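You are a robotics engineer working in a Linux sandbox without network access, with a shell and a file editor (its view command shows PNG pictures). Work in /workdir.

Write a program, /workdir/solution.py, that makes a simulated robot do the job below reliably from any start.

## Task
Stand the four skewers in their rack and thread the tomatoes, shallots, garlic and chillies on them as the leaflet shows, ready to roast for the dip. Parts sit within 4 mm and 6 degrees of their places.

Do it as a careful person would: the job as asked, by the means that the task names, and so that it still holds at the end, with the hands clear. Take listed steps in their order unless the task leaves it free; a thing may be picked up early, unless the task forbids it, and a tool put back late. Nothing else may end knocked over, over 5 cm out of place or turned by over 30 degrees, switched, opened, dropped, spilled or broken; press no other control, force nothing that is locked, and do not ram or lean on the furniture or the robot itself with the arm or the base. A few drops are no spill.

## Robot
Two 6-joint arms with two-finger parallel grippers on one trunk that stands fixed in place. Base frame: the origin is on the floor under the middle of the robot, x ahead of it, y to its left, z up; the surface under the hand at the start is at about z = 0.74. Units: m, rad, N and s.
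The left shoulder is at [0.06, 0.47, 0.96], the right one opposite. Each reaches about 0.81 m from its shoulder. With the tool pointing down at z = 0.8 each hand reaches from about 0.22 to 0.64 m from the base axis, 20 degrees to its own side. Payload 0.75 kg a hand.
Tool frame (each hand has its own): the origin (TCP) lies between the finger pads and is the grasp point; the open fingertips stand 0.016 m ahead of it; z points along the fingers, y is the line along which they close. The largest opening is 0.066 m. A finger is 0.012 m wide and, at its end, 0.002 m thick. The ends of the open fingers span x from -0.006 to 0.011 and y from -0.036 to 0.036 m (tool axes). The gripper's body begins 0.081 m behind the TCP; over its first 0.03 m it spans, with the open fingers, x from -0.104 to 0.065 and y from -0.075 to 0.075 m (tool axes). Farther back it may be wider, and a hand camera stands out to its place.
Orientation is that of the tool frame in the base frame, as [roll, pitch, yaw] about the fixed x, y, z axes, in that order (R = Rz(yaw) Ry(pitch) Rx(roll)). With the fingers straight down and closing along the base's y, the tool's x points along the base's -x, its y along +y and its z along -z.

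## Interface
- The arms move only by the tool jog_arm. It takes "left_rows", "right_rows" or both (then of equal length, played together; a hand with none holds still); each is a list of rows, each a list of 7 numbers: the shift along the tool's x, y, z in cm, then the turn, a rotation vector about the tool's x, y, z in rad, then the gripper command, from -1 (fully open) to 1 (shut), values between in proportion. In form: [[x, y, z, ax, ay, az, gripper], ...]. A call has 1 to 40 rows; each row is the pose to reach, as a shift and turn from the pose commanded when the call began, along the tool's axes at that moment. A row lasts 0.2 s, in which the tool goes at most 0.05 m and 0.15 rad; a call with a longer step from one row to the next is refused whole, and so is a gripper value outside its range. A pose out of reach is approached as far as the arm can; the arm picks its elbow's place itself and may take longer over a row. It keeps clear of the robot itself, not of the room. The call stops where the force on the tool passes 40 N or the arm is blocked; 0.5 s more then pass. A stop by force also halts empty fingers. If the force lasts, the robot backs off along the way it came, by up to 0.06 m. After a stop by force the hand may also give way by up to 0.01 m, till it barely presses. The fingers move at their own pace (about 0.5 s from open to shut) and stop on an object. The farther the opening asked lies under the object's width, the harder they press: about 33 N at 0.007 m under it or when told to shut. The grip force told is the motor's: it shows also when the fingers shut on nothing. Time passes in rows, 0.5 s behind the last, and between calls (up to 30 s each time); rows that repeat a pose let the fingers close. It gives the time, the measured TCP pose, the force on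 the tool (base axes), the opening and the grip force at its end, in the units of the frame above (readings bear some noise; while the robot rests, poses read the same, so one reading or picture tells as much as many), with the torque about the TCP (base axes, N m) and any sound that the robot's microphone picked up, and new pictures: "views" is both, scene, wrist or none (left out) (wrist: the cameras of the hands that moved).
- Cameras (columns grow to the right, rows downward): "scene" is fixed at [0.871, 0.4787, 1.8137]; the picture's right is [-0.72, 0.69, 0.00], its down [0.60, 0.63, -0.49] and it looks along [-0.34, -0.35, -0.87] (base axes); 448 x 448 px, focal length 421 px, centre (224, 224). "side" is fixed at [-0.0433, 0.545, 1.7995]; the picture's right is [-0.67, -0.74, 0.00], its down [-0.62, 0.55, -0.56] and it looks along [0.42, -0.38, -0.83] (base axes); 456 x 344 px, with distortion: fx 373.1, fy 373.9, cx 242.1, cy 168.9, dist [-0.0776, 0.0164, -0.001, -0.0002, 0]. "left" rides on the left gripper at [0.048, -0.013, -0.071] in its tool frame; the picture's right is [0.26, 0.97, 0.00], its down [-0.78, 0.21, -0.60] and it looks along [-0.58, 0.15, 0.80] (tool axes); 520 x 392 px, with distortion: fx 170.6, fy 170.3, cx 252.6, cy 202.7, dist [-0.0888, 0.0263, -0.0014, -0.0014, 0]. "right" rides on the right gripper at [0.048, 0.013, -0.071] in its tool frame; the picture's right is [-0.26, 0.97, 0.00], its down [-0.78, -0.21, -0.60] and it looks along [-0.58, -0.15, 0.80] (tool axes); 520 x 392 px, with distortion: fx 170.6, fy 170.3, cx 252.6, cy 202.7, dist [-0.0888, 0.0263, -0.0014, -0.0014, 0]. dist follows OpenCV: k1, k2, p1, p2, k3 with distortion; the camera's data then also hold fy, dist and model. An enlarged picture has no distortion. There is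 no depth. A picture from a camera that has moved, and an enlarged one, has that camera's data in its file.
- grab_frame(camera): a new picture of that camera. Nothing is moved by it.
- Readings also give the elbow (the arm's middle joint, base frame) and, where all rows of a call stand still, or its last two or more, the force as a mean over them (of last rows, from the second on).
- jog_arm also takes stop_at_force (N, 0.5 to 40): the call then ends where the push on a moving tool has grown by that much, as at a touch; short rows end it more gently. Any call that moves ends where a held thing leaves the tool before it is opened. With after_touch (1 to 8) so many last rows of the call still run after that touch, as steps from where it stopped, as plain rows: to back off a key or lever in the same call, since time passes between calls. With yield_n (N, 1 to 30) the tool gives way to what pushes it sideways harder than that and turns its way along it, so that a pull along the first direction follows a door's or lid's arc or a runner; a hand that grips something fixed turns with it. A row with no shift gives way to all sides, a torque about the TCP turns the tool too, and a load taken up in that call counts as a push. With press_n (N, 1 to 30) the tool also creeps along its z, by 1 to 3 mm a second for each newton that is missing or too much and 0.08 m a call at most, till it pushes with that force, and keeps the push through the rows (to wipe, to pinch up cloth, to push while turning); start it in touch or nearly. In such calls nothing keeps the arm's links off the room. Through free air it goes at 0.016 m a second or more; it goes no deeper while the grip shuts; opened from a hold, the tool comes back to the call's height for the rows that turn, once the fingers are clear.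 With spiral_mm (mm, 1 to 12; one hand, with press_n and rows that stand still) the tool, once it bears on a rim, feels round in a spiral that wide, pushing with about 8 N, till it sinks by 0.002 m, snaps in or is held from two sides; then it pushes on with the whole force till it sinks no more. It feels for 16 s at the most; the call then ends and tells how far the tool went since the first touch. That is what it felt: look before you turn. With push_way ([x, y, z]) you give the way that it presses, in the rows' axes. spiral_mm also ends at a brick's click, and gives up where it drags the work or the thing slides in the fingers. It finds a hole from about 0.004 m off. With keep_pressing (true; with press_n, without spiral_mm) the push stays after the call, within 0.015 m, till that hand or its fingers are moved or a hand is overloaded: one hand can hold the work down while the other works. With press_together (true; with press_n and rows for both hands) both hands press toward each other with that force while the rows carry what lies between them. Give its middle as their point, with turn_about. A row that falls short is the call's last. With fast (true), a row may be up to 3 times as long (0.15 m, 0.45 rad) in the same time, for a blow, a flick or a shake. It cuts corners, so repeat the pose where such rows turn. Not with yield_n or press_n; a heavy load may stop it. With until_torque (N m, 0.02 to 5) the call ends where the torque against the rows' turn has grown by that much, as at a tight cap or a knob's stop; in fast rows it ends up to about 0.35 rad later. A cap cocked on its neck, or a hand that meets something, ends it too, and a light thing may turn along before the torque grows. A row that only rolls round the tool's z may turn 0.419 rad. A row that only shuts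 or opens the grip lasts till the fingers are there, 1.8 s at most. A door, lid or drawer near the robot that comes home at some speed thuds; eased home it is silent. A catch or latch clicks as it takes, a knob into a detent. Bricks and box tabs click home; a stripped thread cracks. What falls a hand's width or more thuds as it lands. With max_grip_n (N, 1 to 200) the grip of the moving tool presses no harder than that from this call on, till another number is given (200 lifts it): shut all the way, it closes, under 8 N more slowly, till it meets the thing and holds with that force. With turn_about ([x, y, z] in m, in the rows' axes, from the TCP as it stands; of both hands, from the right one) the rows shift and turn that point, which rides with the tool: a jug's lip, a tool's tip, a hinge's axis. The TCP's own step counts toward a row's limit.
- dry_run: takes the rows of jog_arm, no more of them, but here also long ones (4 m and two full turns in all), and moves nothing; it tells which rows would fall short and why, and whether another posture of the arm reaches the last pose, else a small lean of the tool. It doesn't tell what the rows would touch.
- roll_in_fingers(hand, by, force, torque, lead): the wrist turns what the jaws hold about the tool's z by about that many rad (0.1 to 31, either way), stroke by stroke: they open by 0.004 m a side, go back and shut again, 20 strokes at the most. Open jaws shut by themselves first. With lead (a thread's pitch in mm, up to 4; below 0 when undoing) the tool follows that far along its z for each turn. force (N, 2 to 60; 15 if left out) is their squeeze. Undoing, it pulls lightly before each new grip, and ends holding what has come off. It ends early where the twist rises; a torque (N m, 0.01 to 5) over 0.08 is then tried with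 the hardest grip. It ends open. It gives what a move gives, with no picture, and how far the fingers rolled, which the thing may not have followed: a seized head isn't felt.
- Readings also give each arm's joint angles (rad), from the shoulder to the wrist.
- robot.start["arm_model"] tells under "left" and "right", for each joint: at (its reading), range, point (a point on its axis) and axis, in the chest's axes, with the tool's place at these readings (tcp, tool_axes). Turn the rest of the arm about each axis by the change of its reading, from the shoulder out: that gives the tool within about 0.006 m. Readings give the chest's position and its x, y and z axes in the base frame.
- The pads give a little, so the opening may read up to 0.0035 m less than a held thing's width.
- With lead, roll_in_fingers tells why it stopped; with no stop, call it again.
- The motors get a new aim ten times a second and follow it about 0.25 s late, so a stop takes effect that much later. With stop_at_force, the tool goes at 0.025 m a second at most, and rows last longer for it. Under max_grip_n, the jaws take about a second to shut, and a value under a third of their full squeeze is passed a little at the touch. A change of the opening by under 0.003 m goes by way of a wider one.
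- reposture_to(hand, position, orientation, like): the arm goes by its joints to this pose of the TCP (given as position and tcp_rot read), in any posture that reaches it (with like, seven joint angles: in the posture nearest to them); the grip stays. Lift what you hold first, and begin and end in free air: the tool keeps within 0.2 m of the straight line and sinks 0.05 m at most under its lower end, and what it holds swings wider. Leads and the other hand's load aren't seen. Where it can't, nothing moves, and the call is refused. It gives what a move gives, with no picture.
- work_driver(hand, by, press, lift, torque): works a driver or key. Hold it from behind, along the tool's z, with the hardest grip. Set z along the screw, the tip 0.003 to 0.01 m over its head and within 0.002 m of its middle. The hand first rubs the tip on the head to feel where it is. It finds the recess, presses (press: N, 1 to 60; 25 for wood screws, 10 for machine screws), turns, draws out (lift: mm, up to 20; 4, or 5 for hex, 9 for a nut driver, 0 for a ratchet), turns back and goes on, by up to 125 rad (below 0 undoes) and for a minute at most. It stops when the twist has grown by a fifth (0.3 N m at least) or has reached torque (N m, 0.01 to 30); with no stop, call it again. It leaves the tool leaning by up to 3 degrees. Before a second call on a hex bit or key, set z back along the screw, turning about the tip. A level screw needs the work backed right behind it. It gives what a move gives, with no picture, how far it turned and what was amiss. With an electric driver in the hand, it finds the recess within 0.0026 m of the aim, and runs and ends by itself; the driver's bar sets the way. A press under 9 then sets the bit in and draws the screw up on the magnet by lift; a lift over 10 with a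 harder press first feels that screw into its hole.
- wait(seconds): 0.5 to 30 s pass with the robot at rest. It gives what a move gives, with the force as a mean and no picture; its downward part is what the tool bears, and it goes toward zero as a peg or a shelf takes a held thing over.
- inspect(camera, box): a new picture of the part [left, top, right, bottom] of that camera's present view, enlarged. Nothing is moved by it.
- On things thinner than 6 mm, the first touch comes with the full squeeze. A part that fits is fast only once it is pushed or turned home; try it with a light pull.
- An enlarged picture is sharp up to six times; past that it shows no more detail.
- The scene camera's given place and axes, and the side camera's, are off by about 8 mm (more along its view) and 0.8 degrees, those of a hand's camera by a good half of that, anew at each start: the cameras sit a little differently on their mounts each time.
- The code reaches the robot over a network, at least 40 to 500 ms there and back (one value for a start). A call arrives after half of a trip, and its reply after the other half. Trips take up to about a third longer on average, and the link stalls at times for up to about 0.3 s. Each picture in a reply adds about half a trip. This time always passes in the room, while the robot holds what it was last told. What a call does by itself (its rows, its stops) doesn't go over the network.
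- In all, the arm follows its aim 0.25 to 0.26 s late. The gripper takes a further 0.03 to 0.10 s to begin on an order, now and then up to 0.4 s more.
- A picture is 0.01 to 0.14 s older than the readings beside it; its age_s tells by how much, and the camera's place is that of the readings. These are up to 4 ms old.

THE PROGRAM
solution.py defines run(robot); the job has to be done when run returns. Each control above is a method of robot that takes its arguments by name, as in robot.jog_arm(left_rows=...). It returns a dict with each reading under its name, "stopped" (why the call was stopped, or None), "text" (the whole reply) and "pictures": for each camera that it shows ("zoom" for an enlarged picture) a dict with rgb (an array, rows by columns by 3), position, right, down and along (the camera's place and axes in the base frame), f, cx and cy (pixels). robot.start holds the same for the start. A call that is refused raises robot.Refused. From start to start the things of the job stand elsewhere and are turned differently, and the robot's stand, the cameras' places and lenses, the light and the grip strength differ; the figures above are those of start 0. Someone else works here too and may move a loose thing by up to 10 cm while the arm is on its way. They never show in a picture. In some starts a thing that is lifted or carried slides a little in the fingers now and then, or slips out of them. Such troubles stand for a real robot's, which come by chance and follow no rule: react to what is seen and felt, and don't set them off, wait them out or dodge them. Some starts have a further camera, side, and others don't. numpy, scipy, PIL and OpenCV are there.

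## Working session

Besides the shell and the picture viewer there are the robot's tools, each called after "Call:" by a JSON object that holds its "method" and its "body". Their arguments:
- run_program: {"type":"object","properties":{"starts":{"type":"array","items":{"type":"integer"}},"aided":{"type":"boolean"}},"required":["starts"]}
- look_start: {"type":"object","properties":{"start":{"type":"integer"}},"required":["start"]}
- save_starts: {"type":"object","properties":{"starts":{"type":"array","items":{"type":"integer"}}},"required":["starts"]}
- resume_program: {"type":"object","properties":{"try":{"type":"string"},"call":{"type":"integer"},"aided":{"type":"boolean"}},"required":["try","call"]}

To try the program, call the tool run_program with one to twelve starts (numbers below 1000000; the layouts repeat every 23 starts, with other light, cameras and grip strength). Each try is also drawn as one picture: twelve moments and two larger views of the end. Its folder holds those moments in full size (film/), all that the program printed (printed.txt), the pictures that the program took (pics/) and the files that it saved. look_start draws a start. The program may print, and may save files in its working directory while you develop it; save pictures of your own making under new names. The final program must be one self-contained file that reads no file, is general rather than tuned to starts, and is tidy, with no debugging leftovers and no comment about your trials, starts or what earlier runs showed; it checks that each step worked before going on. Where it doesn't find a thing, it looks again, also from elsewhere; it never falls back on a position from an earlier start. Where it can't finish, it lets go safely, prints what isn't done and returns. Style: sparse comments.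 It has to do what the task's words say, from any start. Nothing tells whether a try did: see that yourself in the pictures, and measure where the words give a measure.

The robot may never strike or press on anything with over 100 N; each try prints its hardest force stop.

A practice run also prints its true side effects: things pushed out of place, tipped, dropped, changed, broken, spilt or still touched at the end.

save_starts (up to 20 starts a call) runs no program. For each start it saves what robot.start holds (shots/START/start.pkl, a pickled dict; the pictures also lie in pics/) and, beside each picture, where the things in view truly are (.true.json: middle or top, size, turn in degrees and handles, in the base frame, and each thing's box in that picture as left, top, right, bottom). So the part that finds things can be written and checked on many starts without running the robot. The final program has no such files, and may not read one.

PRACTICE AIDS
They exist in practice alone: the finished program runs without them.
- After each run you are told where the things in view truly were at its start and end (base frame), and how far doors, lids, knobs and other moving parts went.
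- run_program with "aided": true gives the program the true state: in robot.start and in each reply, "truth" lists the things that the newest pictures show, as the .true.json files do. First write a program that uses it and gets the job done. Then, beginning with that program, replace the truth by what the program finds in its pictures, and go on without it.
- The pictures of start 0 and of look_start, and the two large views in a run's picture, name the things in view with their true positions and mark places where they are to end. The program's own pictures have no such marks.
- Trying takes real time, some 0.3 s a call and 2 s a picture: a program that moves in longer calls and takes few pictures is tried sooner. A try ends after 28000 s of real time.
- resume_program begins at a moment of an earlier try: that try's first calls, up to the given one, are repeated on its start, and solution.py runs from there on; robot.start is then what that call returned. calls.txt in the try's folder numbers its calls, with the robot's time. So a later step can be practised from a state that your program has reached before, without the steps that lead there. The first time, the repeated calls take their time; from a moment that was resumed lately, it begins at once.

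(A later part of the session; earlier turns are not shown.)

```bash
cd /workdir && cat parts/10_kin.py parts/20_arm.py parts/30_vision.py
```

```text
from collections import namedtuple
from copy import copy
from functools import cached_property

import cv2
import numpy as np
from scipy.optimize import least_squares, linear_sum_assignment
from scipy.spatial import ConvexHull
from scipy.spatial.transform import Rotation

rad = np.radians
UP = np.array([0.0, 0.0, 1.0])
Pose = namedtuple('Pose', 'point axes')


class Trouble(Exception):
    """A step did not work out."""


class BadHold(Trouble):
    """The load has to be gripped afresh."""


def norm(v):
    return np.linalg.norm(v, axis=-1)


def unit(v):
    return v / norm(v)[..., None]


def wrap(angle, period=2 * np.pi):
    return (angle + period / 2) % period - period / 2


def heading(angle):
    return np.stack([np.cos(angle), np.sin(angle), np.zeros_like(angle)], -1)


def rot(axis, angle):
    angle = np.asarray(angle, float)
    i, j = (axis + 1) % 3, (axis + 2) % 3
    m = np.zeros(angle.shape + (3, 3))
    m[..., axis, axis] = 1
    m[..., i, i] = m[..., j, j] = np.cos(angle)
    m[..., j, i] = np.sin(angle)
    m[..., i, j] = -np.sin(angle)
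    return m


def expm(vector):
    return Rotation.from_rotvec(vector).as_matrix()


def logm(matrix):
    return Rotation.from_matrix(matrix).as_rotvec()


def yaw_of(axes):
    return np.arctan2(axes[1, 0] - axes[0, 1], axes[0, 0] + axes[1, 1])


def tool_axes(azimuth, tilt, lean=0.0):
    """Fingers down, tipped towards the azimuth by tilt and across it by lean."""
    return rot(2, azimuth) @ rot(0, lean) @ rot(1, np.pi - np.asarray(tilt))


def carry(frame, pose):
    """A pose given in a frame, in that frame's parent."""
    return Pose(frame[0] + (frame[1] @ pose[0][..., None])[..., 0], frame[1] @ pose[1])


def invert(pose):
    back = np.swapaxes(pose[1], -1, -2)
    return Pose(-(back @ pose[0][..., None])[..., 0], back)


def lifted(pose, height):
    return Pose(pose[0] + np.asarray(height)[..., None] * UP, pose[1])


# Arm kinematics, from the shoulder.
UPPER_ARM, FOREARM, HAND, BEND = 0.3059, 0.300, 0.1997, 0.1963
JOINT_MIN = np.array([-3.04, -1.80, 0.24, -3.04, 0.03, -3.04])
JOINT_MAX = np.array([3.04, 1.218, 3.09, 3.04, 2.19, 3.04])
JOINT_SPARE = np.array([0.1, 0.04, 0.45, 0.1, 0.2, 0.1])


def forward(q):
    waist = rot(2, q[..., 0])
    fore = waist @ rot(1, q[..., 1] + q[..., 2])
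    axes = fore @ rot(2, q[..., 3]) @ rot(1, q[..., 4]) @ rot(2, q[..., 5])
    upper = waist @ rot(1, q[..., 1] + BEND)
    return upper[..., 2] * UPPER_ARM + fore[..., 2] * FOREARM + axes[..., 2] * HAND, axes


def inverse(point, axes):
    wrist = point - HAND * axes[..., 2]
    waist = np.arctan2(wrist[..., 1], wrist[..., 0])
    cosine = (norm(wrist) ** 2 - UPPER_ARM ** 2 - FOREARM ** 2) / (2 * UPPER_ARM * FOREARM)
    elbow = np.arccos(np.clip(cosine, -1, 1))
    upper = np.arctan2(norm(wrist[..., :2]), wrist[..., 2]) - np.arctan2(
        FOREARM * np.sin(elbow), UPPER_ARM + FOREARM * np.cos(elbow))
    m = np.swapaxes(rot(2, waist) @ rot(1, upper + elbow), -1, -2) @ axes
    return np.stack([waist, upper - BEND, elbow + BEND, np.arctan2(m[..., 1, 2], m[..., 0, 2]),
                     np.arccos(np.clip(m[..., 2, 2], -1, 1)), np.arctan2(m[..., 2, 1], -m[..., 2, 0])], -1)


# Joint friction and sag, in rad at a typical load.
FRICTION = np.array([3.0, 17.0, 8.0, 3.0, 3.8, 3.5]) / 1000
SAG = np.array([0.0, -21.5, -7.0, 0.0, 0.0, 0.0]) / 1000
WIDEST = 0.0661
FINGERTIP = np.array([0.009, 0.0, 0.0146])


def joint_loads(q):
    elbow = UPPER_ARM * np.sin(q[..., 1] + BEND)
    fore = FOREARM * np.sin(q[..., 1] + q[..., 2])
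    tip = norm(forward(q)[0][..., :2])
    loads = np.ones(q.shape)
    loads[..., 1] = (2.5 * elbow + 1.5 * fore + tip) / 1.225
    loads[..., 2] = (1.5 * fore + tip - elbow) / 0.75
    return loads


class Arm:
    """One arm. Poses are true ones: its errors are learnt by calibrate()."""

    def __init__(self, robot, side):
        self.robot, self.side = robot, side
        start = robot.start
        self.base = np.array(start['arm_model'][side]['point'][1]) + start['chest position']
        self.errors = np.zeros(15)
        self.white = np.zeros(2)
        self.lag_error = np.zeros((2, 6))
        self.opening = WIDEST
        self.load = self.hold = None
        self.read(start)
        self.sent = self.q.copy()
        picture = start['pictures'][side]
        point, axes = forward(self.q)
        self.mount = axes.T @ (picture['position'] - point - self.base), axes.T @ picture_axes(picture)

    def read(self, reply):
        self.reply = reply
        axes = Rotation.from_euler('xyz', reply[self.side + '_tcp_rot']).as_matrix()
        self.q = inverse(np.array(reply[self.side + '_position']) - self.base, axes)
        self.width = reply[self.side + '_grip_width']
        self.holds(self.load, self.hold)

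    def holds(self, thing, hold):
        self.load, self.hold = thing, hold
        if thing:
            thing.pose = carry(self.pose(), hold)

    def lose(self):
        self.load.lost = True
        self.holds(None, None)

    def pose(self, q=None):
        point, axes = forward((self.q if q is None else q) + self.errors[:6])
        return Pose(point + self.base + self.errors[6:9], axes)

    def joints(self, point, axes):
        return inverse(point - self.base - self.errors[6:9], axes) - self.errors[:6]

    def eye(self):
        """The camera's place and axes in the tool frame."""
        return self.mount[0] + self.errors[9:12], expm(self.errors[12:]) @ self.mount[1]

    def spare(self, point, axes):
        """How far the pose lies inside the joint ranges; 1 is comfortable, 0 the limit."""
        q = self.joints(point, axes)
        return (np.minimum(q - JOINT_MIN, JOINT_MAX - q) / JOINT_SPARE).min(-1)

    def slack(self):
        """The aim that puts no push on the joints, so that they don't creep."""
        return self.q + SAG * joint_loads(self.q)

    def resync(self):
        """Makes the robot's command a known one again."""
        point, axes = forward(self.slack())
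        self.sent = inverse(point, axes)
        try:
            self.read(self.robot.reposture_to(
                hand=self.side, position=(point + self.base).tolist(),
                orientation=Rotation.from_matrix(axes).as_euler('xyz').tolist(),
                like=list(self.reply[self.side + '_joint angles'])))
        except self.robot.Refused:
            self.sent = self.q.copy()

    def send(self, aims, **options):
        """Plays joint aims as rows."""
        path = [self.sent]
        for aim in np.clip(aims, JOINT_MIN, JOINT_MAX):
            (a, b), (first, second) = forward(np.array([path[-1], aim]))
            count = int(max(norm(b - a) / 0.042, norm(logm(first.T @ second)) / 0.135)) + 1
            path.extend(np.linspace(path[-1], aim, count + 1)[1:])
        grip = float(np.clip(1 - 2 * self.opening / WIDEST, -1, 1))
        for k in range(0, len(path) - 1, 40):
            part = np.array(path[k:k + 41])
            points, axes = forward(part)
            rows = np.c_[100 * (points[1:] - points[0]) @ axes[0], logm(axes[0].T @ axes[1:]),
                         np.full(len(part) - 1, grip)]
            self.read(self.robot.jog_arm(**{self.side + '_rows': rows.tolist()}, **options))
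            self.sent = part[-1]
            stopped = self.reply['stopped']
            slipped = self.load and ('left the tool' in (stopped or '') or self.width < self.load.kind.thinnest)
            if slipped:
                self.lose()
            if stopped:
                self.resync()
            if stopped or slipped:
                raise Trouble(stopped or 'the %s hand lost its load' % self.side)

    def follow(self, path, **options):
        """Moves along joint readings, leading each joint by its friction."""
        path = np.vstack([self.q, path])
        way = np.zeros(path.shape)
        for k in range(1, len(path)):
            ahead = path[min(k + 1, len(path) - 1)] - path[k - 1]
            way[k] = np.clip(way[k - 1] + ahead / 0.0015, -1, 1)
        loads = joint_loads(path)
        lead = loads * SAG + np.abs(loads) * FRICTION * way
        learnt = np.maximum(way, 0) * self.lag_error[1] + np.maximum(-way, 0) * self.lag_error[0]
        aims = path + lead + learnt
        self.send(aims[[*range(1, len(path)), -1]], **options)
        moved = (np.abs(way[-1]) == 1) & (way[-1] * (self.q - path[0]) > 0.001)
        for joint in np.flatnonzero(moved):
            seen = np.clip(self.sent[joint] - self.q[joint] - lead[-1, joint], -0.012, 0.012)
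            row = self.lag_error[int(way[-1, joint] > 0)]
            row[joint] += 0.4 * (seen - row[joint])

    def line(self, point, axes, step=0.03, start=None):
        """Joint path along a straight line."""
        start, start_axes = start or self.pose()
        turn = logm(start_axes.T @ axes)
        count = int(max(norm(point - start) / step, norm(turn) / 0.1)) + 1
        t = np.linspace(0, 1, count + 1)[1:, None]
        return self.joints(start + t * (point - start), start_axes @ expm(t * turn))

    def move(self, point, axes, step=0.03, **options):
        self.follow(self.line(point, axes, step), **options)

    def settle(self, pose, tolerance, height, tip=np.zeros(3), tries=6):
        """Corrects until tip, a point on the tool, is that near its place, across and in height."""
        def misses(q):
            point, axes = self.pose(q)
            gap = (pose.point + pose.axes @ tip - point - axes @ tip) / [tolerance, tolerance, height]
            return np.r_[gap, logm(pose.axes @ axes.T) / 0.025]

        def size(miss):
            return max(norm(miss[:2]), abs(miss[2]), norm(miss[3:]))

        for attempt in range(tries):
            miss = misses(self.q)
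            if size(miss) < 1:
                return True
            slopes = np.array([miss - misses(self.q + 1e-5 * e) for e in np.eye(6)]).T / 1e-5
            # The shoulder and the elbow stick the most, so they are used last.
            for joints in ([0, 3, 4, 5], [0, 2, 3, 4, 5], [0, 1, 2, 3, 4, 5]):
                step = np.zeros(6)
                system = np.r_[slopes[:, joints] * [[3], [3], [1], [1], [1], [1]], 10 * np.eye(len(joints))]
                step[joints] = np.linalg.lstsq(system, np.r_[miss * [3, 3, 1, 1, 1, 1], step[joints]], rcond=None)[0]
                if size(miss - slopes @ step) < 0.7:
                    break
            if norm(miss[:3] * [tolerance, tolerance, height]) > 0.012:
                self.move(*pose, step=0.012)
            else:
                self.follow([self.q + step])
        return size(misses(self.q)) < 1

    def lower(self, pose, step=0.008):
        """Goes down to a pose, the last bit in short moves so as not to overshoot."""
        for share in (0.004, 0, 0):
            if self.pose().point[2] - pose.point[2] > share + 0.0012:
                self.move(*lifted(pose, share), step=step)
        return self.pose().point[2] - pose.point[2]

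    def set_opening(self, opening, **options):
        self.opening = min(opening, WIDEST)
        self.send([self.slack()] * (3 if opening else 6), **options)

    def look(self, point=None, span=0.1):
        """A picture; with a point, enlarged to show that span around it."""
        if point is None:
            return View(self, self.robot.grab_frame(camera=self.side)['pictures'][self.side])
        whole = View(self, self.robot.start['pictures'][self.side], self.q)
        ring = whole.project(point + span / 2 * heading(np.arange(8) * np.pi / 4) @ whole.axes.T)
        low, high = ring.min(0), ring.max(0)
        half = whole.size / 2 * np.clip(((high - low) / whole.size).max(), 1 / 6, 1)
        middle = np.clip((low + high) / 2, half, whole.size - half)
        box = np.round(np.r_[middle - half, middle + half]).astype(int).tolist()
        return View(self, self.robot.inspect(camera=self.side, box=box)['pictures']['zoom'])


def picture_axes(picture):
    u, _, v = np.linalg.svd(np.c_[picture['right'], picture['down'], picture['along']])
    return u @ v


def ramp(x, low, high):
    return np.clip((x - low) / (high - low), 0, 1)


def chroma(rgb, white):
    """Redness and yellowness against grey."""
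    logs = np.log(rgb + 10)
    return logs[..., 0] - logs[..., 1] - white[0], logs[..., 1] - logs[..., 2] - white[1]


def slopes(rgb):
    """How fast light and colour change along the rows."""
    channels = rgb @ np.array([[1 / 3, 1.2, 0], [1 / 3, -1.2, 1.8], [1 / 3, 0, -1.8]], np.float32)
    return norm(np.gradient(channels, axis=1))


def is_red(a, b, light):
    return ramp(a - np.maximum(b - 0.35, 0), 0.4, 0.75) * ramp(b, -0.13, -0.03)


def is_purple(a, b, light):
    return ramp(a, 0.2, 0.42) * ramp(b, -0.03, -0.12)


def is_cream(a, b, light):
    return ramp(b, 0.05, 0.12) * ramp(b, 0.4, 0.28) * ramp(a, 0.3, 0.2) * ramp(a, -0.03, 0.03)


def is_green(a, b, light):
    return ramp(a, -0.05, -0.15)


def is_wood(a, b, light):
    return ramp(b, 0.22, 0.38) * ramp(a, 0.75, 0.55) * ramp(a, 0.0, 0.12)


def is_brown(a, b, light):
    return ramp(a, 0.1, 0.22) * ramp(b, 0.15, 0.3)


def is_grey(a, b, light):
    return ramp(np.hypot(a, b), 0.25, 0.1)


def is_darker(a, b, light):
    low, high = light.min(-1, keepdims=True), light.max(-1, keepdims=True)
    return ramp(light, high + 1, low) * is_grey(a, b, light)


BLADE = np.array([[9, 0, 15], [-3, 0, 15], [9, 2.5, 15], [-3, 2.5, 15],
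                  [13, 4, -44], [-18, 4, -44], [16, 29, -33], [-13, 29, -33]]) / 1000
KNUCKLE = np.array([[x, y, z] for x in (22, -21)
                    for y, z in ((4, -44), (30, -38), (38, -42), (23, -75), (8, -75))]) / 1000


def fingers(width):
    return [(piece + [0, width / 2, 0]) * [1, side, 1] for side in (1, -1) for piece in (BLADE, KNUCKLE)]


class View:
    """A picture of a hand camera with its calibrated place."""

    def __init__(self, arm, picture, q=None):
        self.arm, self.width = arm, arm.width
        self.rgb = picture['rgb']
        self.size = np.array(self.rgb.shape[1::-1])
        self.focal = np.array([picture['f'], picture.get('fy', picture['f'])])
        self.centre = np.array([picture['cx'], picture['cy']]) - 0.5
        self.dist = np.array(picture.get('dist', np.zeros(5)), float)
        if q is None:
            axes = picture_axes(picture) @ arm.mount[1].T
            q = inverse(picture['position'] - axes @ arm.mount[0] - arm.base, axes)
        self.q = q
        self.place()

    def place(self):
        self.tool = point, axes = self.arm.pose(self.q)
        eye, eye_axes = self.arm.eye()
        self.point, self.axes = point + axes @ eye, axes @ eye_axes
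        self.__dict__.pop('hidden', None)

    @cached_property
    def smooth(self):
        return cv2.GaussianBlur(self.rgb.astype(np.float32), (0, 0), 0.6 if self.focal[0] < 300 else 1.0)

    @cached_property
    def grain(self):
        """The slope that noise alone gives."""
        return np.percentile(slopes(self.smooth[::4]), 40) + 0.05

    @cached_property
    def hidden(self):
        """Mask of the fingers and the picture's border."""
        mask = self.shadow([self.tool[0] + piece @ self.tool[1].T for piece in fingers(self.width)])
        mask[:2] = mask[-2:] = mask[:, :2] = mask[:, -2:] = True
        return mask

    def shadow(self, bodies):
        mask = np.zeros(self.size[::-1], np.uint8)
        for body in bodies:
            outline = self.project(silhouette(self, body, 100)[0])
            cv2.fillPoly(mask, [np.clip(outline, -3000, 3000).round().astype(np.int32)], 1)
        reach = 2 * int(self.focal[0] / 130 + 1) + 1
        return cv2.dilate(mask, np.ones((reach, reach), np.uint8)) > 0

    def without(self, bodies):
        """The same picture with these convex bodies masked as well."""
        view = copy(self)
        view.smooth, view.grain, view.hidden = self.smooth, self.grain, self.hidden | self.shadow(bodies)
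        return view

    def in_tool(self):
        """The same picture with its place given in the tool frame."""
        view = self.without([])
        view.point, view.axes = self.arm.eye()
        return view

    def flat(self, points):
        local = (points - self.point) @ self.axes
        return np.clip(local[..., :2] / np.maximum(local[..., 2:], 0.002), -20, 20)

    def project(self, points):
        xy = self.flat(points)
        k1, k2, p1, p2, _ = self.dist
        r2 = np.minimum((xy ** 2).sum(-1, keepdims=True), 6)
        skew = 2 * xy.prod(-1, keepdims=True) * [p1, p2] + (r2 + 2 * xy ** 2) * [p2, p1]
        return self.centre + self.focal * (xy * (1 + k1 * r2 + k2 * r2 ** 2) + skew)

    def rays(self, pixels):
        """Directions in the camera frame."""
        seen = ((np.asarray(pixels, float) - self.centre) / self.focal).reshape(-1, 1, 2)
        xy = cv2.undistortPointsIter(seen, np.eye(3), self.dist, None, None, (cv2.TERM_CRITERIA_COUNT, 25, 0))
        return unit(np.c_[xy[:, 0], np.ones(len(xy))])

    def at_height(self, rays, z):
        world = rays @ self.axes.T
        return self.point + world * ((z - self.point[2]) / np.minimum(world[..., 2], -1e-3))[..., None]

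    def sees(self, points):
        pixels = np.clip(self.project(points).round(), 0, self.size - 1).astype(int)
        return ~self.hidden[pixels[..., 1], pixels[..., 0]]

    def sample(self, pixels):
        pixels = pixels.astype(np.float32)
        return cv2.remap(self.smooth, pixels[..., 0], pixels[..., 1], cv2.INTER_LINEAR,
                         borderMode=cv2.BORDER_REPLICATE)


def silhouette(view, points, count):
    """Points along the outline of a convex body, and the outline's direction there."""
    rays = points - view.point
    axes = max((view.axes, rot(1, np.pi)), key=lambda axes: (unit(rays) @ axes[:, 2]).min())
    depth = np.maximum(rays @ axes[:, 2:], 0.002)
    flat = rays @ axes[:, :2] / depth
    ring = cv2.convexHull(flat.astype(np.float32), returnPoints=False)[:, 0]
    ring = np.r_[ring, ring[0]]
    length = np.r_[0, np.cumsum(norm(np.diff(flat[ring], axis=0)))]
    at = (np.arange(count) + 0.5) / count * length[-1]
    k = np.clip(np.searchsorted(length, at) - 1, 0, len(ring) - 2)
    t = ((at - length[k]) / (length[k + 1] - length[k] + 1e-12))[:, None]
    first, second = points[ring[k]], points[ring[k + 1]]
    near, far = depth[ring[k]], depth[ring[k + 1]]
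    t = t * near / (t * near + (1 - t) * far)
    return first + t * (second - first), (second - first) / (norm(second - first)[:, None] + 1e-12)


def find_edges(view, pixels, normals, reach, colour, rim):
    """Offsets and strengths of the likeliest edges across an outline; its colour may fade over rim pixels."""
    near, spread = (2, 1) if view.focal[0] < 300 else (3, 2)
    inset = near + rim
    steps = np.arange(-reach - inset, reach + inset + 1)
    across = pixels[:, None] + normals[:, None] * steps[:, None]
    rgb = np.mean([view.sample(across + k * normals[:, None, ::-1] * [1, -1]) for k in (-spread, 0, spread)], 0)

    def shifted(values, by):
        return values[:, inset + by:len(steps) - inset + by]

    light, slope = rgb.mean(-1), slopes(rgb)
    before, here, after = (shifted(slope, k) for k in (-1, 0, 1))
    contrast = here / (shifted(light, 0) + 25)
    strength = contrast / (contrast + 0.02) * ramp(here / view.grain, 1.2, 3) * (here >= before) * (here > after)
    if colour:
        like = colour(*chroma(rgb, view.arm.white), light)
        inside = np.max([shifted(like, -near - k) * (1 - 0.3 * k / (rim + 1)) for k in range(rim + 1)], 0)
        strength *= (0.25 + 0.75 * inside) * (1 - 0.5 * shifted(like, near))
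    offsets = steps[inset:-inset] + 0.5 * (before - after) / np.minimum(before + after - 2 * here, -1e-6)
    best = np.argsort(-strength, axis=1)[:, :5]
    return np.take_along_axis(offsets, best, 1), np.take_along_axis(strength, best, 1)


Part = namedtuple('Part', 'points colour count behind facing', defaults=[None, None])
Fit = namedtuple('Fit', 'point axes score count scores size', defaults=[1.0])


def measure(views, parts, point, axes, pivot, sigma):
    """Edges near a model's outline: their offsets in metres and how these change with the pose."""
    found = []
    for view in views:
        for number, part in enumerate(parts):
            points, along = silhouette(view, point + part.points @ axes.T, part.count)
            keep = view.sees(points)
            if part.facing is not None:
                keep &= unit(view.point - points) @ axes @ part.facing > 0.15
            if part.behind is not None:
                cover = cv2.convexHull(view.flat(point + part.behind @ axes.T).astype(np.float32))
                keep &= [cv2.pointPolygonTest(cover, p, True) < -0.005 for p in view.flat(points).tolist()]
            if keep.sum() < 2:
                continue
            points, along = points[keep], along[keep]
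            pixels = view.project(points)
            flow = np.stack([view.project(points + 1e-5 * e) - pixels for e in np.eye(3)], -1) / 1e-5
            tangent = np.einsum('kij,kj->ki', flow, along)
            normals = tangent[:, ::-1] * [1, -1] / (norm(tangent)[:, None] + 1e-9)
            push = np.einsum('ki,kij->kj', normals, flow)
            pixel = 1 / (norm(push) + 1e-9)
            lever = points - point - axes @ pivot
            jacobian = np.c_[push, np.cross(lever, push), (lever * push).sum(-1)] * pixel[:, None]
            reach = int(np.clip((2.5 * norm(jacobian * sigma) / pixel).max() + 3, 4, 90))
            offsets, strengths = find_edges(view, pixels, normals, reach, part.colour,
                                            int(min(0.0025 / np.median(pixel), 14)))
            found.append((jacobian, offsets * pixel[:, None], strengths, np.maximum(0.7 * pixel, 0.0003),
                          np.full(len(points), number)))
    return [np.concatenate(column) for column in zip(*found)]


def fit(views, parts, point, axes, sigma, rounds=3, pivot=np.zeros(3), size=1.0):
    """Fits a model's outline to the pictures. sigma: how far it may be shifted, turned about pivot and scaled."""
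    sigma = np.r_[sigma, 1e-5][:7]
    trials = np.random.default_rng(0).normal(size=(400, 7))
    trials[0] = 0
    total, search = np.zeros(7), sigma
    result = nothing = Fit(point, axes, 0.0, 0, np.zeros(len(parts)), size)
    for turn in range(rounds):
        edges = measure(views, parts, result.point, result.axes * result.size, pivot, search)
        if not edges or len(edges[0]) < 8:
            return nothing
        jacobian, offsets, strengths, noise, numbers = edges
        step, scale, loose = np.zeros(7), 1.0, norm(jacobian * search)
        for _ in range(3 if turn < rounds - 1 else 0):
            steps = step + trials * search * scale
            gaps = (steps @ jacobian.T)[..., None] - offsets
            width = (noise + 0.25 * scale * loose)[:, None]
            scores = (strengths / (1 + (gaps / width) ** 2)).max(-1).mean(-1)
            step = steps[np.argmax(scores - 0.004 * (((total + steps) / sigma) ** 2).sum(-1))]
            scale *= 0.4
        for widen in (2.5, 2, 1.5, 1, 1):
            gaps = offsets - (jacobian @ step)[:, None]
            match = strengths / (1 + (gaps / (widen * noise[:, None])) ** 2) ** 2
            pick = np.arange(len(gaps)), match.argmax(1)
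            weight = match[pick] / noise ** 2
            normal = (jacobian.T * weight) @ jacobian + np.diag(1 / sigma ** 2)
            step = np.linalg.solve(normal, (jacobian.T * weight) @ offsets[pick] - total / sigma ** 2)
        total += step
        good = (ramp(strengths, 0.08, 0.25) * (np.abs(gaps) < 1.5 * noise[:, None])).max(1)
        scores = np.bincount(numbers, good, len(parts)) / np.maximum(np.bincount(numbers, None, len(parts)), 1)
        turned = expm(step[3:6]) @ result.axes
        result = Fit(result.point + step[:3] + (result.axes - turned) @ pivot, turned,
                     good.mean(), len(good), scores, result.size + step[6])
        search = 0.3 * search
    return result


def blobs(view, colour):
    """Patches of a colour: direction, angular radius, length over width and yellowness of each."""
    a, b = chroma(view.smooth, view.arm.white)
    mask = ((colour(a, b, None) > 0.5) & (view.smooth.max(-1) > 45) & ~view.hidden).astype(np.uint8)
    mask = cv2.morphologyEx(mask, cv2.MORPH_CLOSE, np.ones((3, 3), np.uint8))
    edge = cv2.dilate(view.hidden.astype(np.uint8), np.ones((3, 3), np.uint8))
    found = []
    for outline in cv2.findContours(mask, cv2.RETR_EXTERNAL, cv2.CHAIN_APPROX_NONE)[0]:
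        outline = outline[:, 0]
        if len(outline) < 10 or edge[outline[:, 1], outline[:, 0]].any():
            continue
        rays = view.rays(outline)
        middle = unit(rays.mean(0))
        across = unit(np.cross(middle, [0, 1, 0]))
        plane = np.array([across, np.cross(middle, across)])
        flat = (rays @ plane.T / (rays @ middle)[:, None]).astype(np.float32)
        m = cv2.moments(cv2.convexHull(flat) * 1000)
        if m['m00'] < 1:
            continue
        low, high = np.linalg.eigvalsh([[m['mu20'], m['mu11']], [m['mu11'], m['mu02']]])
        ray = unit(middle + np.array([m['m10'], m['m01']]) / m['m00'] / 1000 @ plane)
        found.append((ray, np.sqrt(m['m00'] / np.pi) / 1000, np.sqrt(high / max(low, 1e-9)),
                      np.median(b[outline[:, 1], outline[:, 0]])))
    return found
```

```bash
cd /workdir && cat parts/40_models.py parts/41_shapes.py parts/42_fixtures.py parts/50_calib.py parts/55_layout.py
```

```text
TABLE = 0.740
PLATE = 0.005


def circle(radius, z, count=24):
    return radius * heading(np.arange(count) * 2 * np.pi / count) + z * UP


def globe(radii, heights, oval=1.0):
    return np.concatenate([circle(r, side * z, 28) for r, z in zip(radii, heights) for side in (1, -1)]) * [oval, 1 / oval, 1]


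def loft(xs, ys, widths, heights, half):
    ring = circle(1, 0, 20)[:, [2, 0, 1]]
    points = np.concatenate([ring * [0, w, h] + [x, y, 0] for x, y, w, h in zip(xs, ys, widths, heights)])
    return np.c_[points[:, :2], np.clip(points[:, 2], -half, half)]


def slab(length, width, low, high, corner=0.001):
    ring = circle(corner, 0, 16)
    ring = ring + np.sign(ring + [1e-9, 2e-9, 0]) * [length / 2 - corner, width / 2 - corner, 0]
    return np.r_[ring + low * UP, ring + high * UP]


def cylinder(radius, low, high):
    return np.r_[circle(radius, low), circle(radius, high)]


def lattice(*ranges):
    return np.stack(np.meshgrid(*ranges, indexing='ij'), -1).reshape(-1, len(ranges))


class Kind:
    """A vegetable, in mm from the middle of its hole. Its heading repeats after period;
    patch and slender bound its look from afar; fussy is how ill it takes a grip askew;
    beads (x, y, z, radius) stand for its bulk."""
    squeeze, grip = 12, 0.0

    def __init__(self, name, colour, period, patch, slender, fussy, points, beads, stem=None, soft=0.0):
        self.name, self.colour, self.period, self.fussy = name, colour, period, fussy
        self.patch, self.slender, self.soft = patch, slender, soft
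        self.pointed = period > np.pi
        self.points, self.beads = points / 1000, np.array(beads) / 1000
        self.hulls = [self.points]
        self.half = self.points[:, 2].max()
        self.reach = norm(self.points[:, :2]).max()
        self.thinnest = 1.4 * self.half
        self.parts = [Part(self.points, colour, 60)] + [
            Part(circle(0.0048, side * (self.half - 0.0003)), None, 20, facing=side * UP) for side in (1, -1)]
        if stem is not None:
            self.parts[0] = self.parts[0]._replace(behind=stem / 1000)
            self.parts.append(Part(stem / 1000, is_green, 20, self.points))

    def held(self, hold):
        """Its parts as they look when the fingers squeeze it."""
        squash = np.eye(3) + self.soft * (0.5 * np.outer(UP, UP) - np.outer(hold.axes[1], hold.axes[1]))
        return [part._replace(points=part.points @ squash) for part in self.parts]


TOMATO = Kind('tomato', is_red, 0, (14.5, 22.5), (1, 1.3), 0, globe(
    [20, 19.7, 18.5, 16.6, 13.5, 9.1], [1, 3.9, 7.6, 11.1, 14.1, 16.5]), [[0, 0, 0, 20]], soft=0.07)
SHALLOT = Kind('shallot', is_purple, np.pi, (9, 16), (1, 1.5), 0.8, globe(
    [14.7, 14.4, 13.4, 11.7, 9.45, 6.4], [0.5, 3.2, 6.25, 9.05, 11.5, 13.5], 1.05), [[0, 0, 0, 15.5]], soft=0.02)
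GARLIC = Kind('garlic', is_cream, 2 * np.pi, (7.5, 13.5), (1, 2.1), 7, loft(
    [-16.7, -15.3, -12.9, -9.8, -6.1, -2.1, 2.1, 6.2, 9.9, 13.0, 15.3, 16.7],
    [3.9, 3.3, 2.3, 1.4, 0.4, 0.1, -0.2, 0.5, 1.0, 2.0, 3.1, 3.8],
    [2.0, 4.4, 6.6, 8.3, 9.3, 10.1, 9.8, 8.9, 6.1, 4.0, 2.2, 0.9],
    [2.4, 5.1, 7.5, 9.8, 11.4, 12.5, 12.8, 10.4, 7.3, 4.8, 2.7, 1.2], 8.5),
    [[0, 0, 0, 10], [-8, 1, 0, 9], [7, 1, 0, 7.5], [13, 2.5, 0, 4]])
CHILLI = Kind('chilli', is_red, 2 * np.pi, (8, 15.5), (1.45, 4.6), 10, loft(
    [-27.3, -24.9, -21.0, -16.0, -9.7, -3.0, 4.0, 10.9, 17.0, 22.3, 26.2, 28.6],
    [3.4, 3.4, 2.5, 1.5, 0.5, 0.0, 0.0, 0.2, 1.1, 1.9, 2.8, 3.3],
    [1.8, 3.9, 5.5, 6.6, 7.4, 7.9, 7.9, 6.8, 4.9, 3.0, 1.5, 0.5],
    [3.9, 5.7, 7.6, 9.8, 11.3, 12.5, 13.0, 10.3, 6.6, 4.3, 2.0, 0.5], 8.0),
    [[0, 0, 0, 8], [-8, 0.5, 0, 8], [8, 0, 0, 7.5], [-16, 1.5, 0, 7], [16, 1, 0, 5.5], [-23, 3, 0, 5.5],
     [24, 2.5, 0, 4], [-29, 5, 0, 4], [-34, 8, 0, 3]], loft([-26, -35.6], [3.8, 9], [4, 1.6], [4.6, 1.7], 8))
KINDS = TOMATO, SHALLOT, GARLIC, CHILLI

RACK_SIZE, TRAY_SIZE, HOLDER_SIZE, LEAFLET = np.array([[0.29, 0.09], [0.34, 0.26], [0.22, 0.036], [0.3, 0.42]])
RACK_RIM, TRAY_RIM, HOLDER_TOP, SOCKET_TOP, SEAT = 0.0105, 0.012, 0.024, 0.032, 0.008
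SOCKETS = np.array([-1.5, -0.5, 0.5, 1.5])[:, None] * [0.07, 0, 0]
SLOTS = np.array([-1.5, -0.5, 0.5, 1.5])[:, None] * [0.06, 0, 0]
TIP_ANGLE = rad(70)
RACK_PLATE = Part(slab(*RACK_SIZE, 0.001, RACK_RIM), is_darker, 120)
RACK_RINGS = [Part(circle(radius, SOCKET_TOP) + socket, None, 24) for socket in SOCKETS for radius in (0.0145, 0.009)]


class Skewer:
    """The kind of the skewers, from the end of the handle."""
    name, period, pointed, fussy, squeeze, half, reach = 'skewer', 0, False, 0, 200, 0.012, 0.012
    length, guard, grip, thinnest = 0.162, 0.0503, 0.078, 0.0008
    points = cylinder(0.002, guard, length)
    hulls = [points, cylinder(0.007, 0.024, guard), circle(0.0122, guard)]
    beads = np.array([[0, 0, z, 0.007] for z in (0.007, 0.018, 0.03)] + [[0, 0, 0.047, 0.012]]
                     + [[0, 0, z, 0.003] for z in np.linspace(0.063, 0.159, 13)])
    disc = cylinder(0.0122, guard - 0.0025, guard)
    parts = [Part(cylinder(0.007, 0.0026, guard - 0.003), is_brown, 60, disc), Part(circle(0.0122, guard), is_grey, 30),
             Part(np.r_[cylinder(0.002, guard + 0.004, length - 0.0103), circle(0.0003, length)], None, 80)]

    def held(self, hold):
        return self.parts[:2]


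SKEWER = Skewer()


Sighting = namedtuple('Sighting', 'view kind ray noise')
ERROR_SIZES = np.r_[[0.025] * 6, [0.005] * 3, [0.004] * 3, [0.007] * 3]


def on_table(point):
    return 0.2 < point[0] < 0.83 and -0.62 < point[1] < 0.8


def sightings(view, kinds=KINDS):
    found = []
    for colour in dict.fromkeys(kind.colour for kind in kinds):
        for ray, radius, slender, yellow in blobs(view, colour):
            for kind in kinds:
                point = view.at_height(ray, TABLE + kind.half + PLATE / 2)
                far = norm(point - view.point)
                if (kind.colour is colour and far < 0.75 and on_table(point)
                        and kind.patch[0] < 1000 * radius * far < kind.patch[1]
                        and kind.slender[0] <= slender < kind.slender[1]):
                    found.append(Sighting(view, kind, ray, 0.001 + 0.002 * far + 0.1 * kind.reach * kind.pointed))
    return found


def ground(sighting):
    return sighting.view.at_height(sighting.ray, TABLE + sighting.kind.half + PLATE / 2)


def cluster(seen, points, radius):
    """Groups the sightings of one thing, nearest views first."""
    groups = []
    for k in np.argsort([norm(p - s.view.point) for s, p in zip(seen, points)]):
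        s, point = seen[k], points[k]
        gaps = [norm(np.mean(points[g[:4]], 0) - point)
                if seen[g[0]].kind is s.kind and all(seen[j].view is not s.view for j in g) else 1
                for g in groups]
        if gaps and min(gaps) < radius * max(1, norm(point - s.view.point) / 0.35):
            groups[np.argmin(gaps)].append(k)
        else:
            groups.append([k])
    return [[seen[k] for k in g] for g in groups if len(g) >= 3]


def adjust(arms, groups, tips, heights=None):
    """Bundle adjustment of the arms' errors and the things' places; returns the places."""
    seen = [s for g in groups for s in g]
    thing = np.repeat(np.arange(len(groups)), [len(g) for g in groups])
    rays, noise = np.array([s.ray for s in seen]), np.array([s.noise for s in seen])
    joints = np.array([s.view.q for s in seen])
    mine = [np.array([s.view.arm is arm for s in seen]) for arm in arms]
    start = np.array([np.median([ground(s) for s in g], 0) for g in groups])
    leeway = np.tile([0.05, 0.05, 0.004], (len(groups), 1))
    for k, height in enumerate(heights or []):
        if height:
            start[k, 2], leeway[k, 2] = height, 0.0005

    def misfits(x):
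        places = start + x[15 * len(arms):].reshape(-1, 3) * leeway
        local, extra = np.zeros(rays.shape), []
        for k, arm in enumerate(arms):
            arm.errors = x[15 * k:15 * k + 15] * ERROR_SIZES
            point, axes = arm.pose(joints[mine[k]])
            eye, eye_axes = arm.eye()
            local[mine[k]] = (np.einsum('ki,kij->kj', places[thing[mine[k]]] - point, axes) - eye) @ eye_axes
            for corner, ray in tips[arm]:
                extra.extend(np.cross((corner - eye) @ eye_axes, ray) / 0.0002)
        return places, np.cross(local, rays), extra

    def residuals(x):
        _, gaps, extra = misfits(x)
        gaps = gaps / noise[:, None]
        size = norm(gaps)[:, None] + 1e-9
        return np.r_[(gaps * np.sqrt(4 * np.log1p(size ** 2 / 4)) / size).ravel(), extra, x]

    first = np.r_[np.concatenate([arm.errors / ERROR_SIZES for arm in arms]), np.zeros(start.size)]
    places = misfits(least_squares(residuals, first, ftol=1e-4, max_nfev=25).x)[0]
    for view in {s.view for s in seen}:
        view.place()
    return places


def fingertips(views):
    """The fingertips' upper corners: where they are on the tool and in which direction they are seen."""
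    view = views[0]
    light = cv2.GaussianBlur(np.max([v.rgb.max(-1) for v in views], 0).astype(np.float32), (0, 0), 0.7)
    dark = (light < np.mean(np.percentile(light, [3, 40]))).astype(np.uint8)
    dark = cv2.morphologyEx(dark, cv2.MORPH_OPEN, np.ones((2, 2), np.uint8), anchor=(0, 0))
    pixels = np.argwhere(dark)[:, ::-1]
    found = []
    for side in (1, -1):
        corner = FINGERTIP + [0, side * view.width / 2, 0]
        expected, outward = view.project(view.tool[0] + np.array([corner, corner + [0.004, -0.002 * side, 0]])
                                         @ view.tool[1].T)
        near = pixels[norm(pixels - expected) < 0.2 * view.focal[0]]
        if len(near) > 50:
            height = near @ unit(outward - expected)
            found.append((corner, view.rays(near[height > height.max() - 1].mean(0))[0]))
    return found


def grey_point(views):
    rgb = np.array([view.smooth[:200:4, ::4] for view in views])
    a, b = chroma(rgb, (0, 0))
    grey = (rgb[..., 1] > 70) & (rgb.max(-1) < 245) & (np.hypot(a, b) < 0.2)
    return np.array([np.median(a[grey]), np.median(b[grey])])


def fit_piece(views, kind, point, yaw, sigma):
    """Best fit of an upright vegetable; tries all headings if yaw is None."""
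    parts = kind.parts[:1]
    if yaw is None and kind.period:
        starts = np.arange(0, kind.period, np.pi / 4)
        fits = [fit(views, parts, point, rot(2, a), np.r_[sigma[:5], 0.25, sigma[6:]], 2) for a in starts]
        best = max(fits, key=lambda f: f.score)
        return fit(views, parts, best.point, best.axes, np.r_[sigma[:5], 0.1, sigma[6:]])
    return fit(views, parts, point, rot(2, yaw or 0.0), sigma)


def calibrate(arms, views, tips):
    """Learns the arms' errors from the vegetables seen in many postures; returns their sightings and axes."""
    seen = {arm: [s for view in views[arm] for s in sightings(view)] for arm in arms}
    maps = []
    for arm in arms:
        for radius in (0.03, 0.02, 0.01):
            groups = cluster(seen[arm], np.array([ground(s) for s in seen[arm]]), radius)
            if len(groups) < 4:
                raise Trouble('too few vegetables seen to check the arms by')
            places = adjust([arm], groups, tips)
        maps.append([(g[0].kind, p) for g, p in zip(groups, places)])
    shifts = np.array([p - o for kind, p in maps[0] for other, o in maps[1] if kind is other and norm(p - o) < 0.1])
    shift = shifts[np.argmax(np.exp(-(norm(shifts - shifts[:, None]) / 0.015) ** 2).sum(1))]
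    both = seen[arms[0]] + seen[arms[1]]
    for radius in (0.018, 0.008):
        points = np.array([ground(s) + shift * (s.view.arm is arms[1]) for s in both])
        groups, shift = cluster(both, points, radius), 0
        places = adjust(arms, groups, tips)
    exact = []
    for group, place in zip(groups, places):
        kind = group[0].kind
        near = sorted(group, key=lambda s: norm(s.view.point - place))[:5]
        whole = fit_piece([s.view for s in near], kind, place, None, [0.003] * 3 + [0.01] * 3)
        rays = []
        for s in group:
            own = fit([s.view], kind.parts[:1], whole.point, whole.axes, [0.0015] * 3 + [0.002] * 3, 2)
            local = (own.point - s.view.point) @ s.view.axes
            if own.score > 0.7 and own.count > 50:
                rays.append(Sighting(s.view, kind, unit(local), 0.00015 + 0.0006 * norm(local)))
        if len(rays) >= 2:
            exact.append((rays, whole.axes))
    return [rays for rays, _ in exact], [axes for _, axes in exact]


CELL = 0.003
GRID = np.stack(np.meshgrid(np.arange(0.15, 0.85, CELL), np.arange(-0.65, 0.85, CELL), [0.0], indexing='ij'), -1)[:, :, 0]
Place = namedtuple('Place', 'point yaw')


def plan_view(views, height, feature):
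    """A map of some feature of the pictures, as it lies at that height."""
    points = GRID + height * UP
    total, weights = np.zeros((2,) + GRID.shape[:2])
    for view in views:
        weight = view.sees(points) * (view.point[2] - height) ** 2 / norm(points - view.point) ** 6
        weight *= (points - view.point) @ view.axes[:, 2] > 0.03
        rgb = view.sample(view.project(points))
        total += weight * feature(*chroma(rgb, view.arm.white), rgb.mean(-1) / np.median(view.rgb[:200]))
        weights += weight
    return (total / (weights + 1e-3)).astype(np.float32)


def match(image, template, angles, allowed=True):
    """Where a template, given as a function of its own x and y, fits a map best."""
    steps = np.arange(-75, 76) * CELL
    offsets = np.stack(np.meshgrid(steps, steps, [0.0], indexing='ij'), -1)[:, :, 0]
    best = -np.inf, None
    for angle in angles:
        kernel = template((offsets @ rot(2, angle))[..., :2]).astype(np.float32)
        scores = cv2.filter2D(image, -1, kernel, borderType=cv2.BORDER_CONSTANT) * allowed
        if scores.max() > best[0]:
            best = scores.max(), Place(GRID[np.unravel_index(scores.argmax(), scores.shape)] + TABLE * UP, angle)
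    return best


def outside(points, size):
    """Distance of points outside a centred rectangle; negative within."""
    gaps = np.abs(points[..., :2]) - size / 2
    return norm(np.maximum(gaps, 0)) + np.minimum(gaps.max(-1), 0)


def band(size, inner, outer):
    def template(points):
        gap = outside(points, size)
        plus = (gap > inner[0]) & (gap <= inner[1])
        minus = (gap > outer[0]) & (gap <= outer[1]) & ~plus
        return plus / plus.sum() - minus / minus.sum()
    return template


def beyond(place, size, points):
    return outside((points - place.point) @ rot(2, place.yaw), size)


def find_rack(views):
    dark = plan_view(views, TABLE + RACK_RIM / 2, lambda a, b, light: ramp(light, 0.6, 0.4) * is_grey(a, b, light))
    score, place = match(dark, band(RACK_SIZE, (-0.05, 0), (0, 0.02)), rad(np.arange(0, 180, 3)))
    result = fit(views, [RACK_PLATE], place.point, rot(2, place.yaw), [0.004, 0.004, 0.001, 0.002, 0.002, 0.03])
    if score < 0.4 or result.score < 0.4:
        raise Trouble('the rack was not found')
    return Place(result.point, yaw_of(result.axes))


def find_trays(views):
    """The wooden board and the steel tray."""
    def lines(a, b, light):
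        return np.minimum(norm(np.stack(np.gradient(np.log(light + 0.1)), -1)), 0.1) * 10

    angles = rad(np.arange(-90, 90, 2))
    wood = plan_view(views, TABLE + TRAY_RIM / 2, is_wood)
    score, board = match(wood, band(TRAY_SIZE, (-0.05, 0), (0, 0.02)), angles)
    edges = plan_view(views, TABLE + TRAY_RIM / 2, lines)
    clear = beyond(board, TRAY_SIZE, GRID) > 0.12
    other, tray = match(edges, band(TRAY_SIZE, (-0.009, 0.001), (-0.03, 0.015)), angles, clear)
    if score < 0.4 or other < 0.12:
        raise Trouble('the board or the tray was not found')
    return board, tray


def find_holder(views, board):
    """The skewers' holder, by their grey guards against the wood."""
    def guards(points):
        gaps = norm(points[..., None, :] - SLOTS[:, :2]).min(-1)
        return (gaps < 0.011) / (gaps < 0.011).sum() - 0.5 * (gaps < 0.024) / (gaps < 0.024).sum()

    grey = plan_view(views, TABLE + PLATE + SKEWER.guard, lambda a, b, light: is_grey(a, b, light) * ramp(light, 0.4, 0.6))
    angles = board.yaw + np.pi / 2 + rad(np.arange(-12, 13, 2))
    score, holder = match(grey, guards, angles, beyond(board, TRAY_SIZE, GRID) < -0.06)
    if score < 0.1:
        raise Trouble('the skewers were not found')
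    return holder


def find_leaflet(views):
    """The middle of the leaflet's foot, by its white lower margin."""
    def margin(points):
        along = np.abs(points[..., 1]) < LEAFLET[1] / 2
        plus = along & (np.abs(points[..., 0] - 0.009) < 0.009)
        minus = ~plus & (outside(points - [0.009, 0], np.array([0.018, LEAFLET[1]])) < 0.02) & (points[..., 0] < 0.018)
        return plus / plus.sum() - minus / minus.sum()

    paper = plan_view(views, TABLE, lambda a, b, light: np.log(np.maximum(light, 0.95)))
    return match(paper, margin, rad(np.arange(-24, 25, 2)), (GRID[..., 0] > 0.6) & (np.abs(GRID[..., 1]) < 0.35))[1]
```

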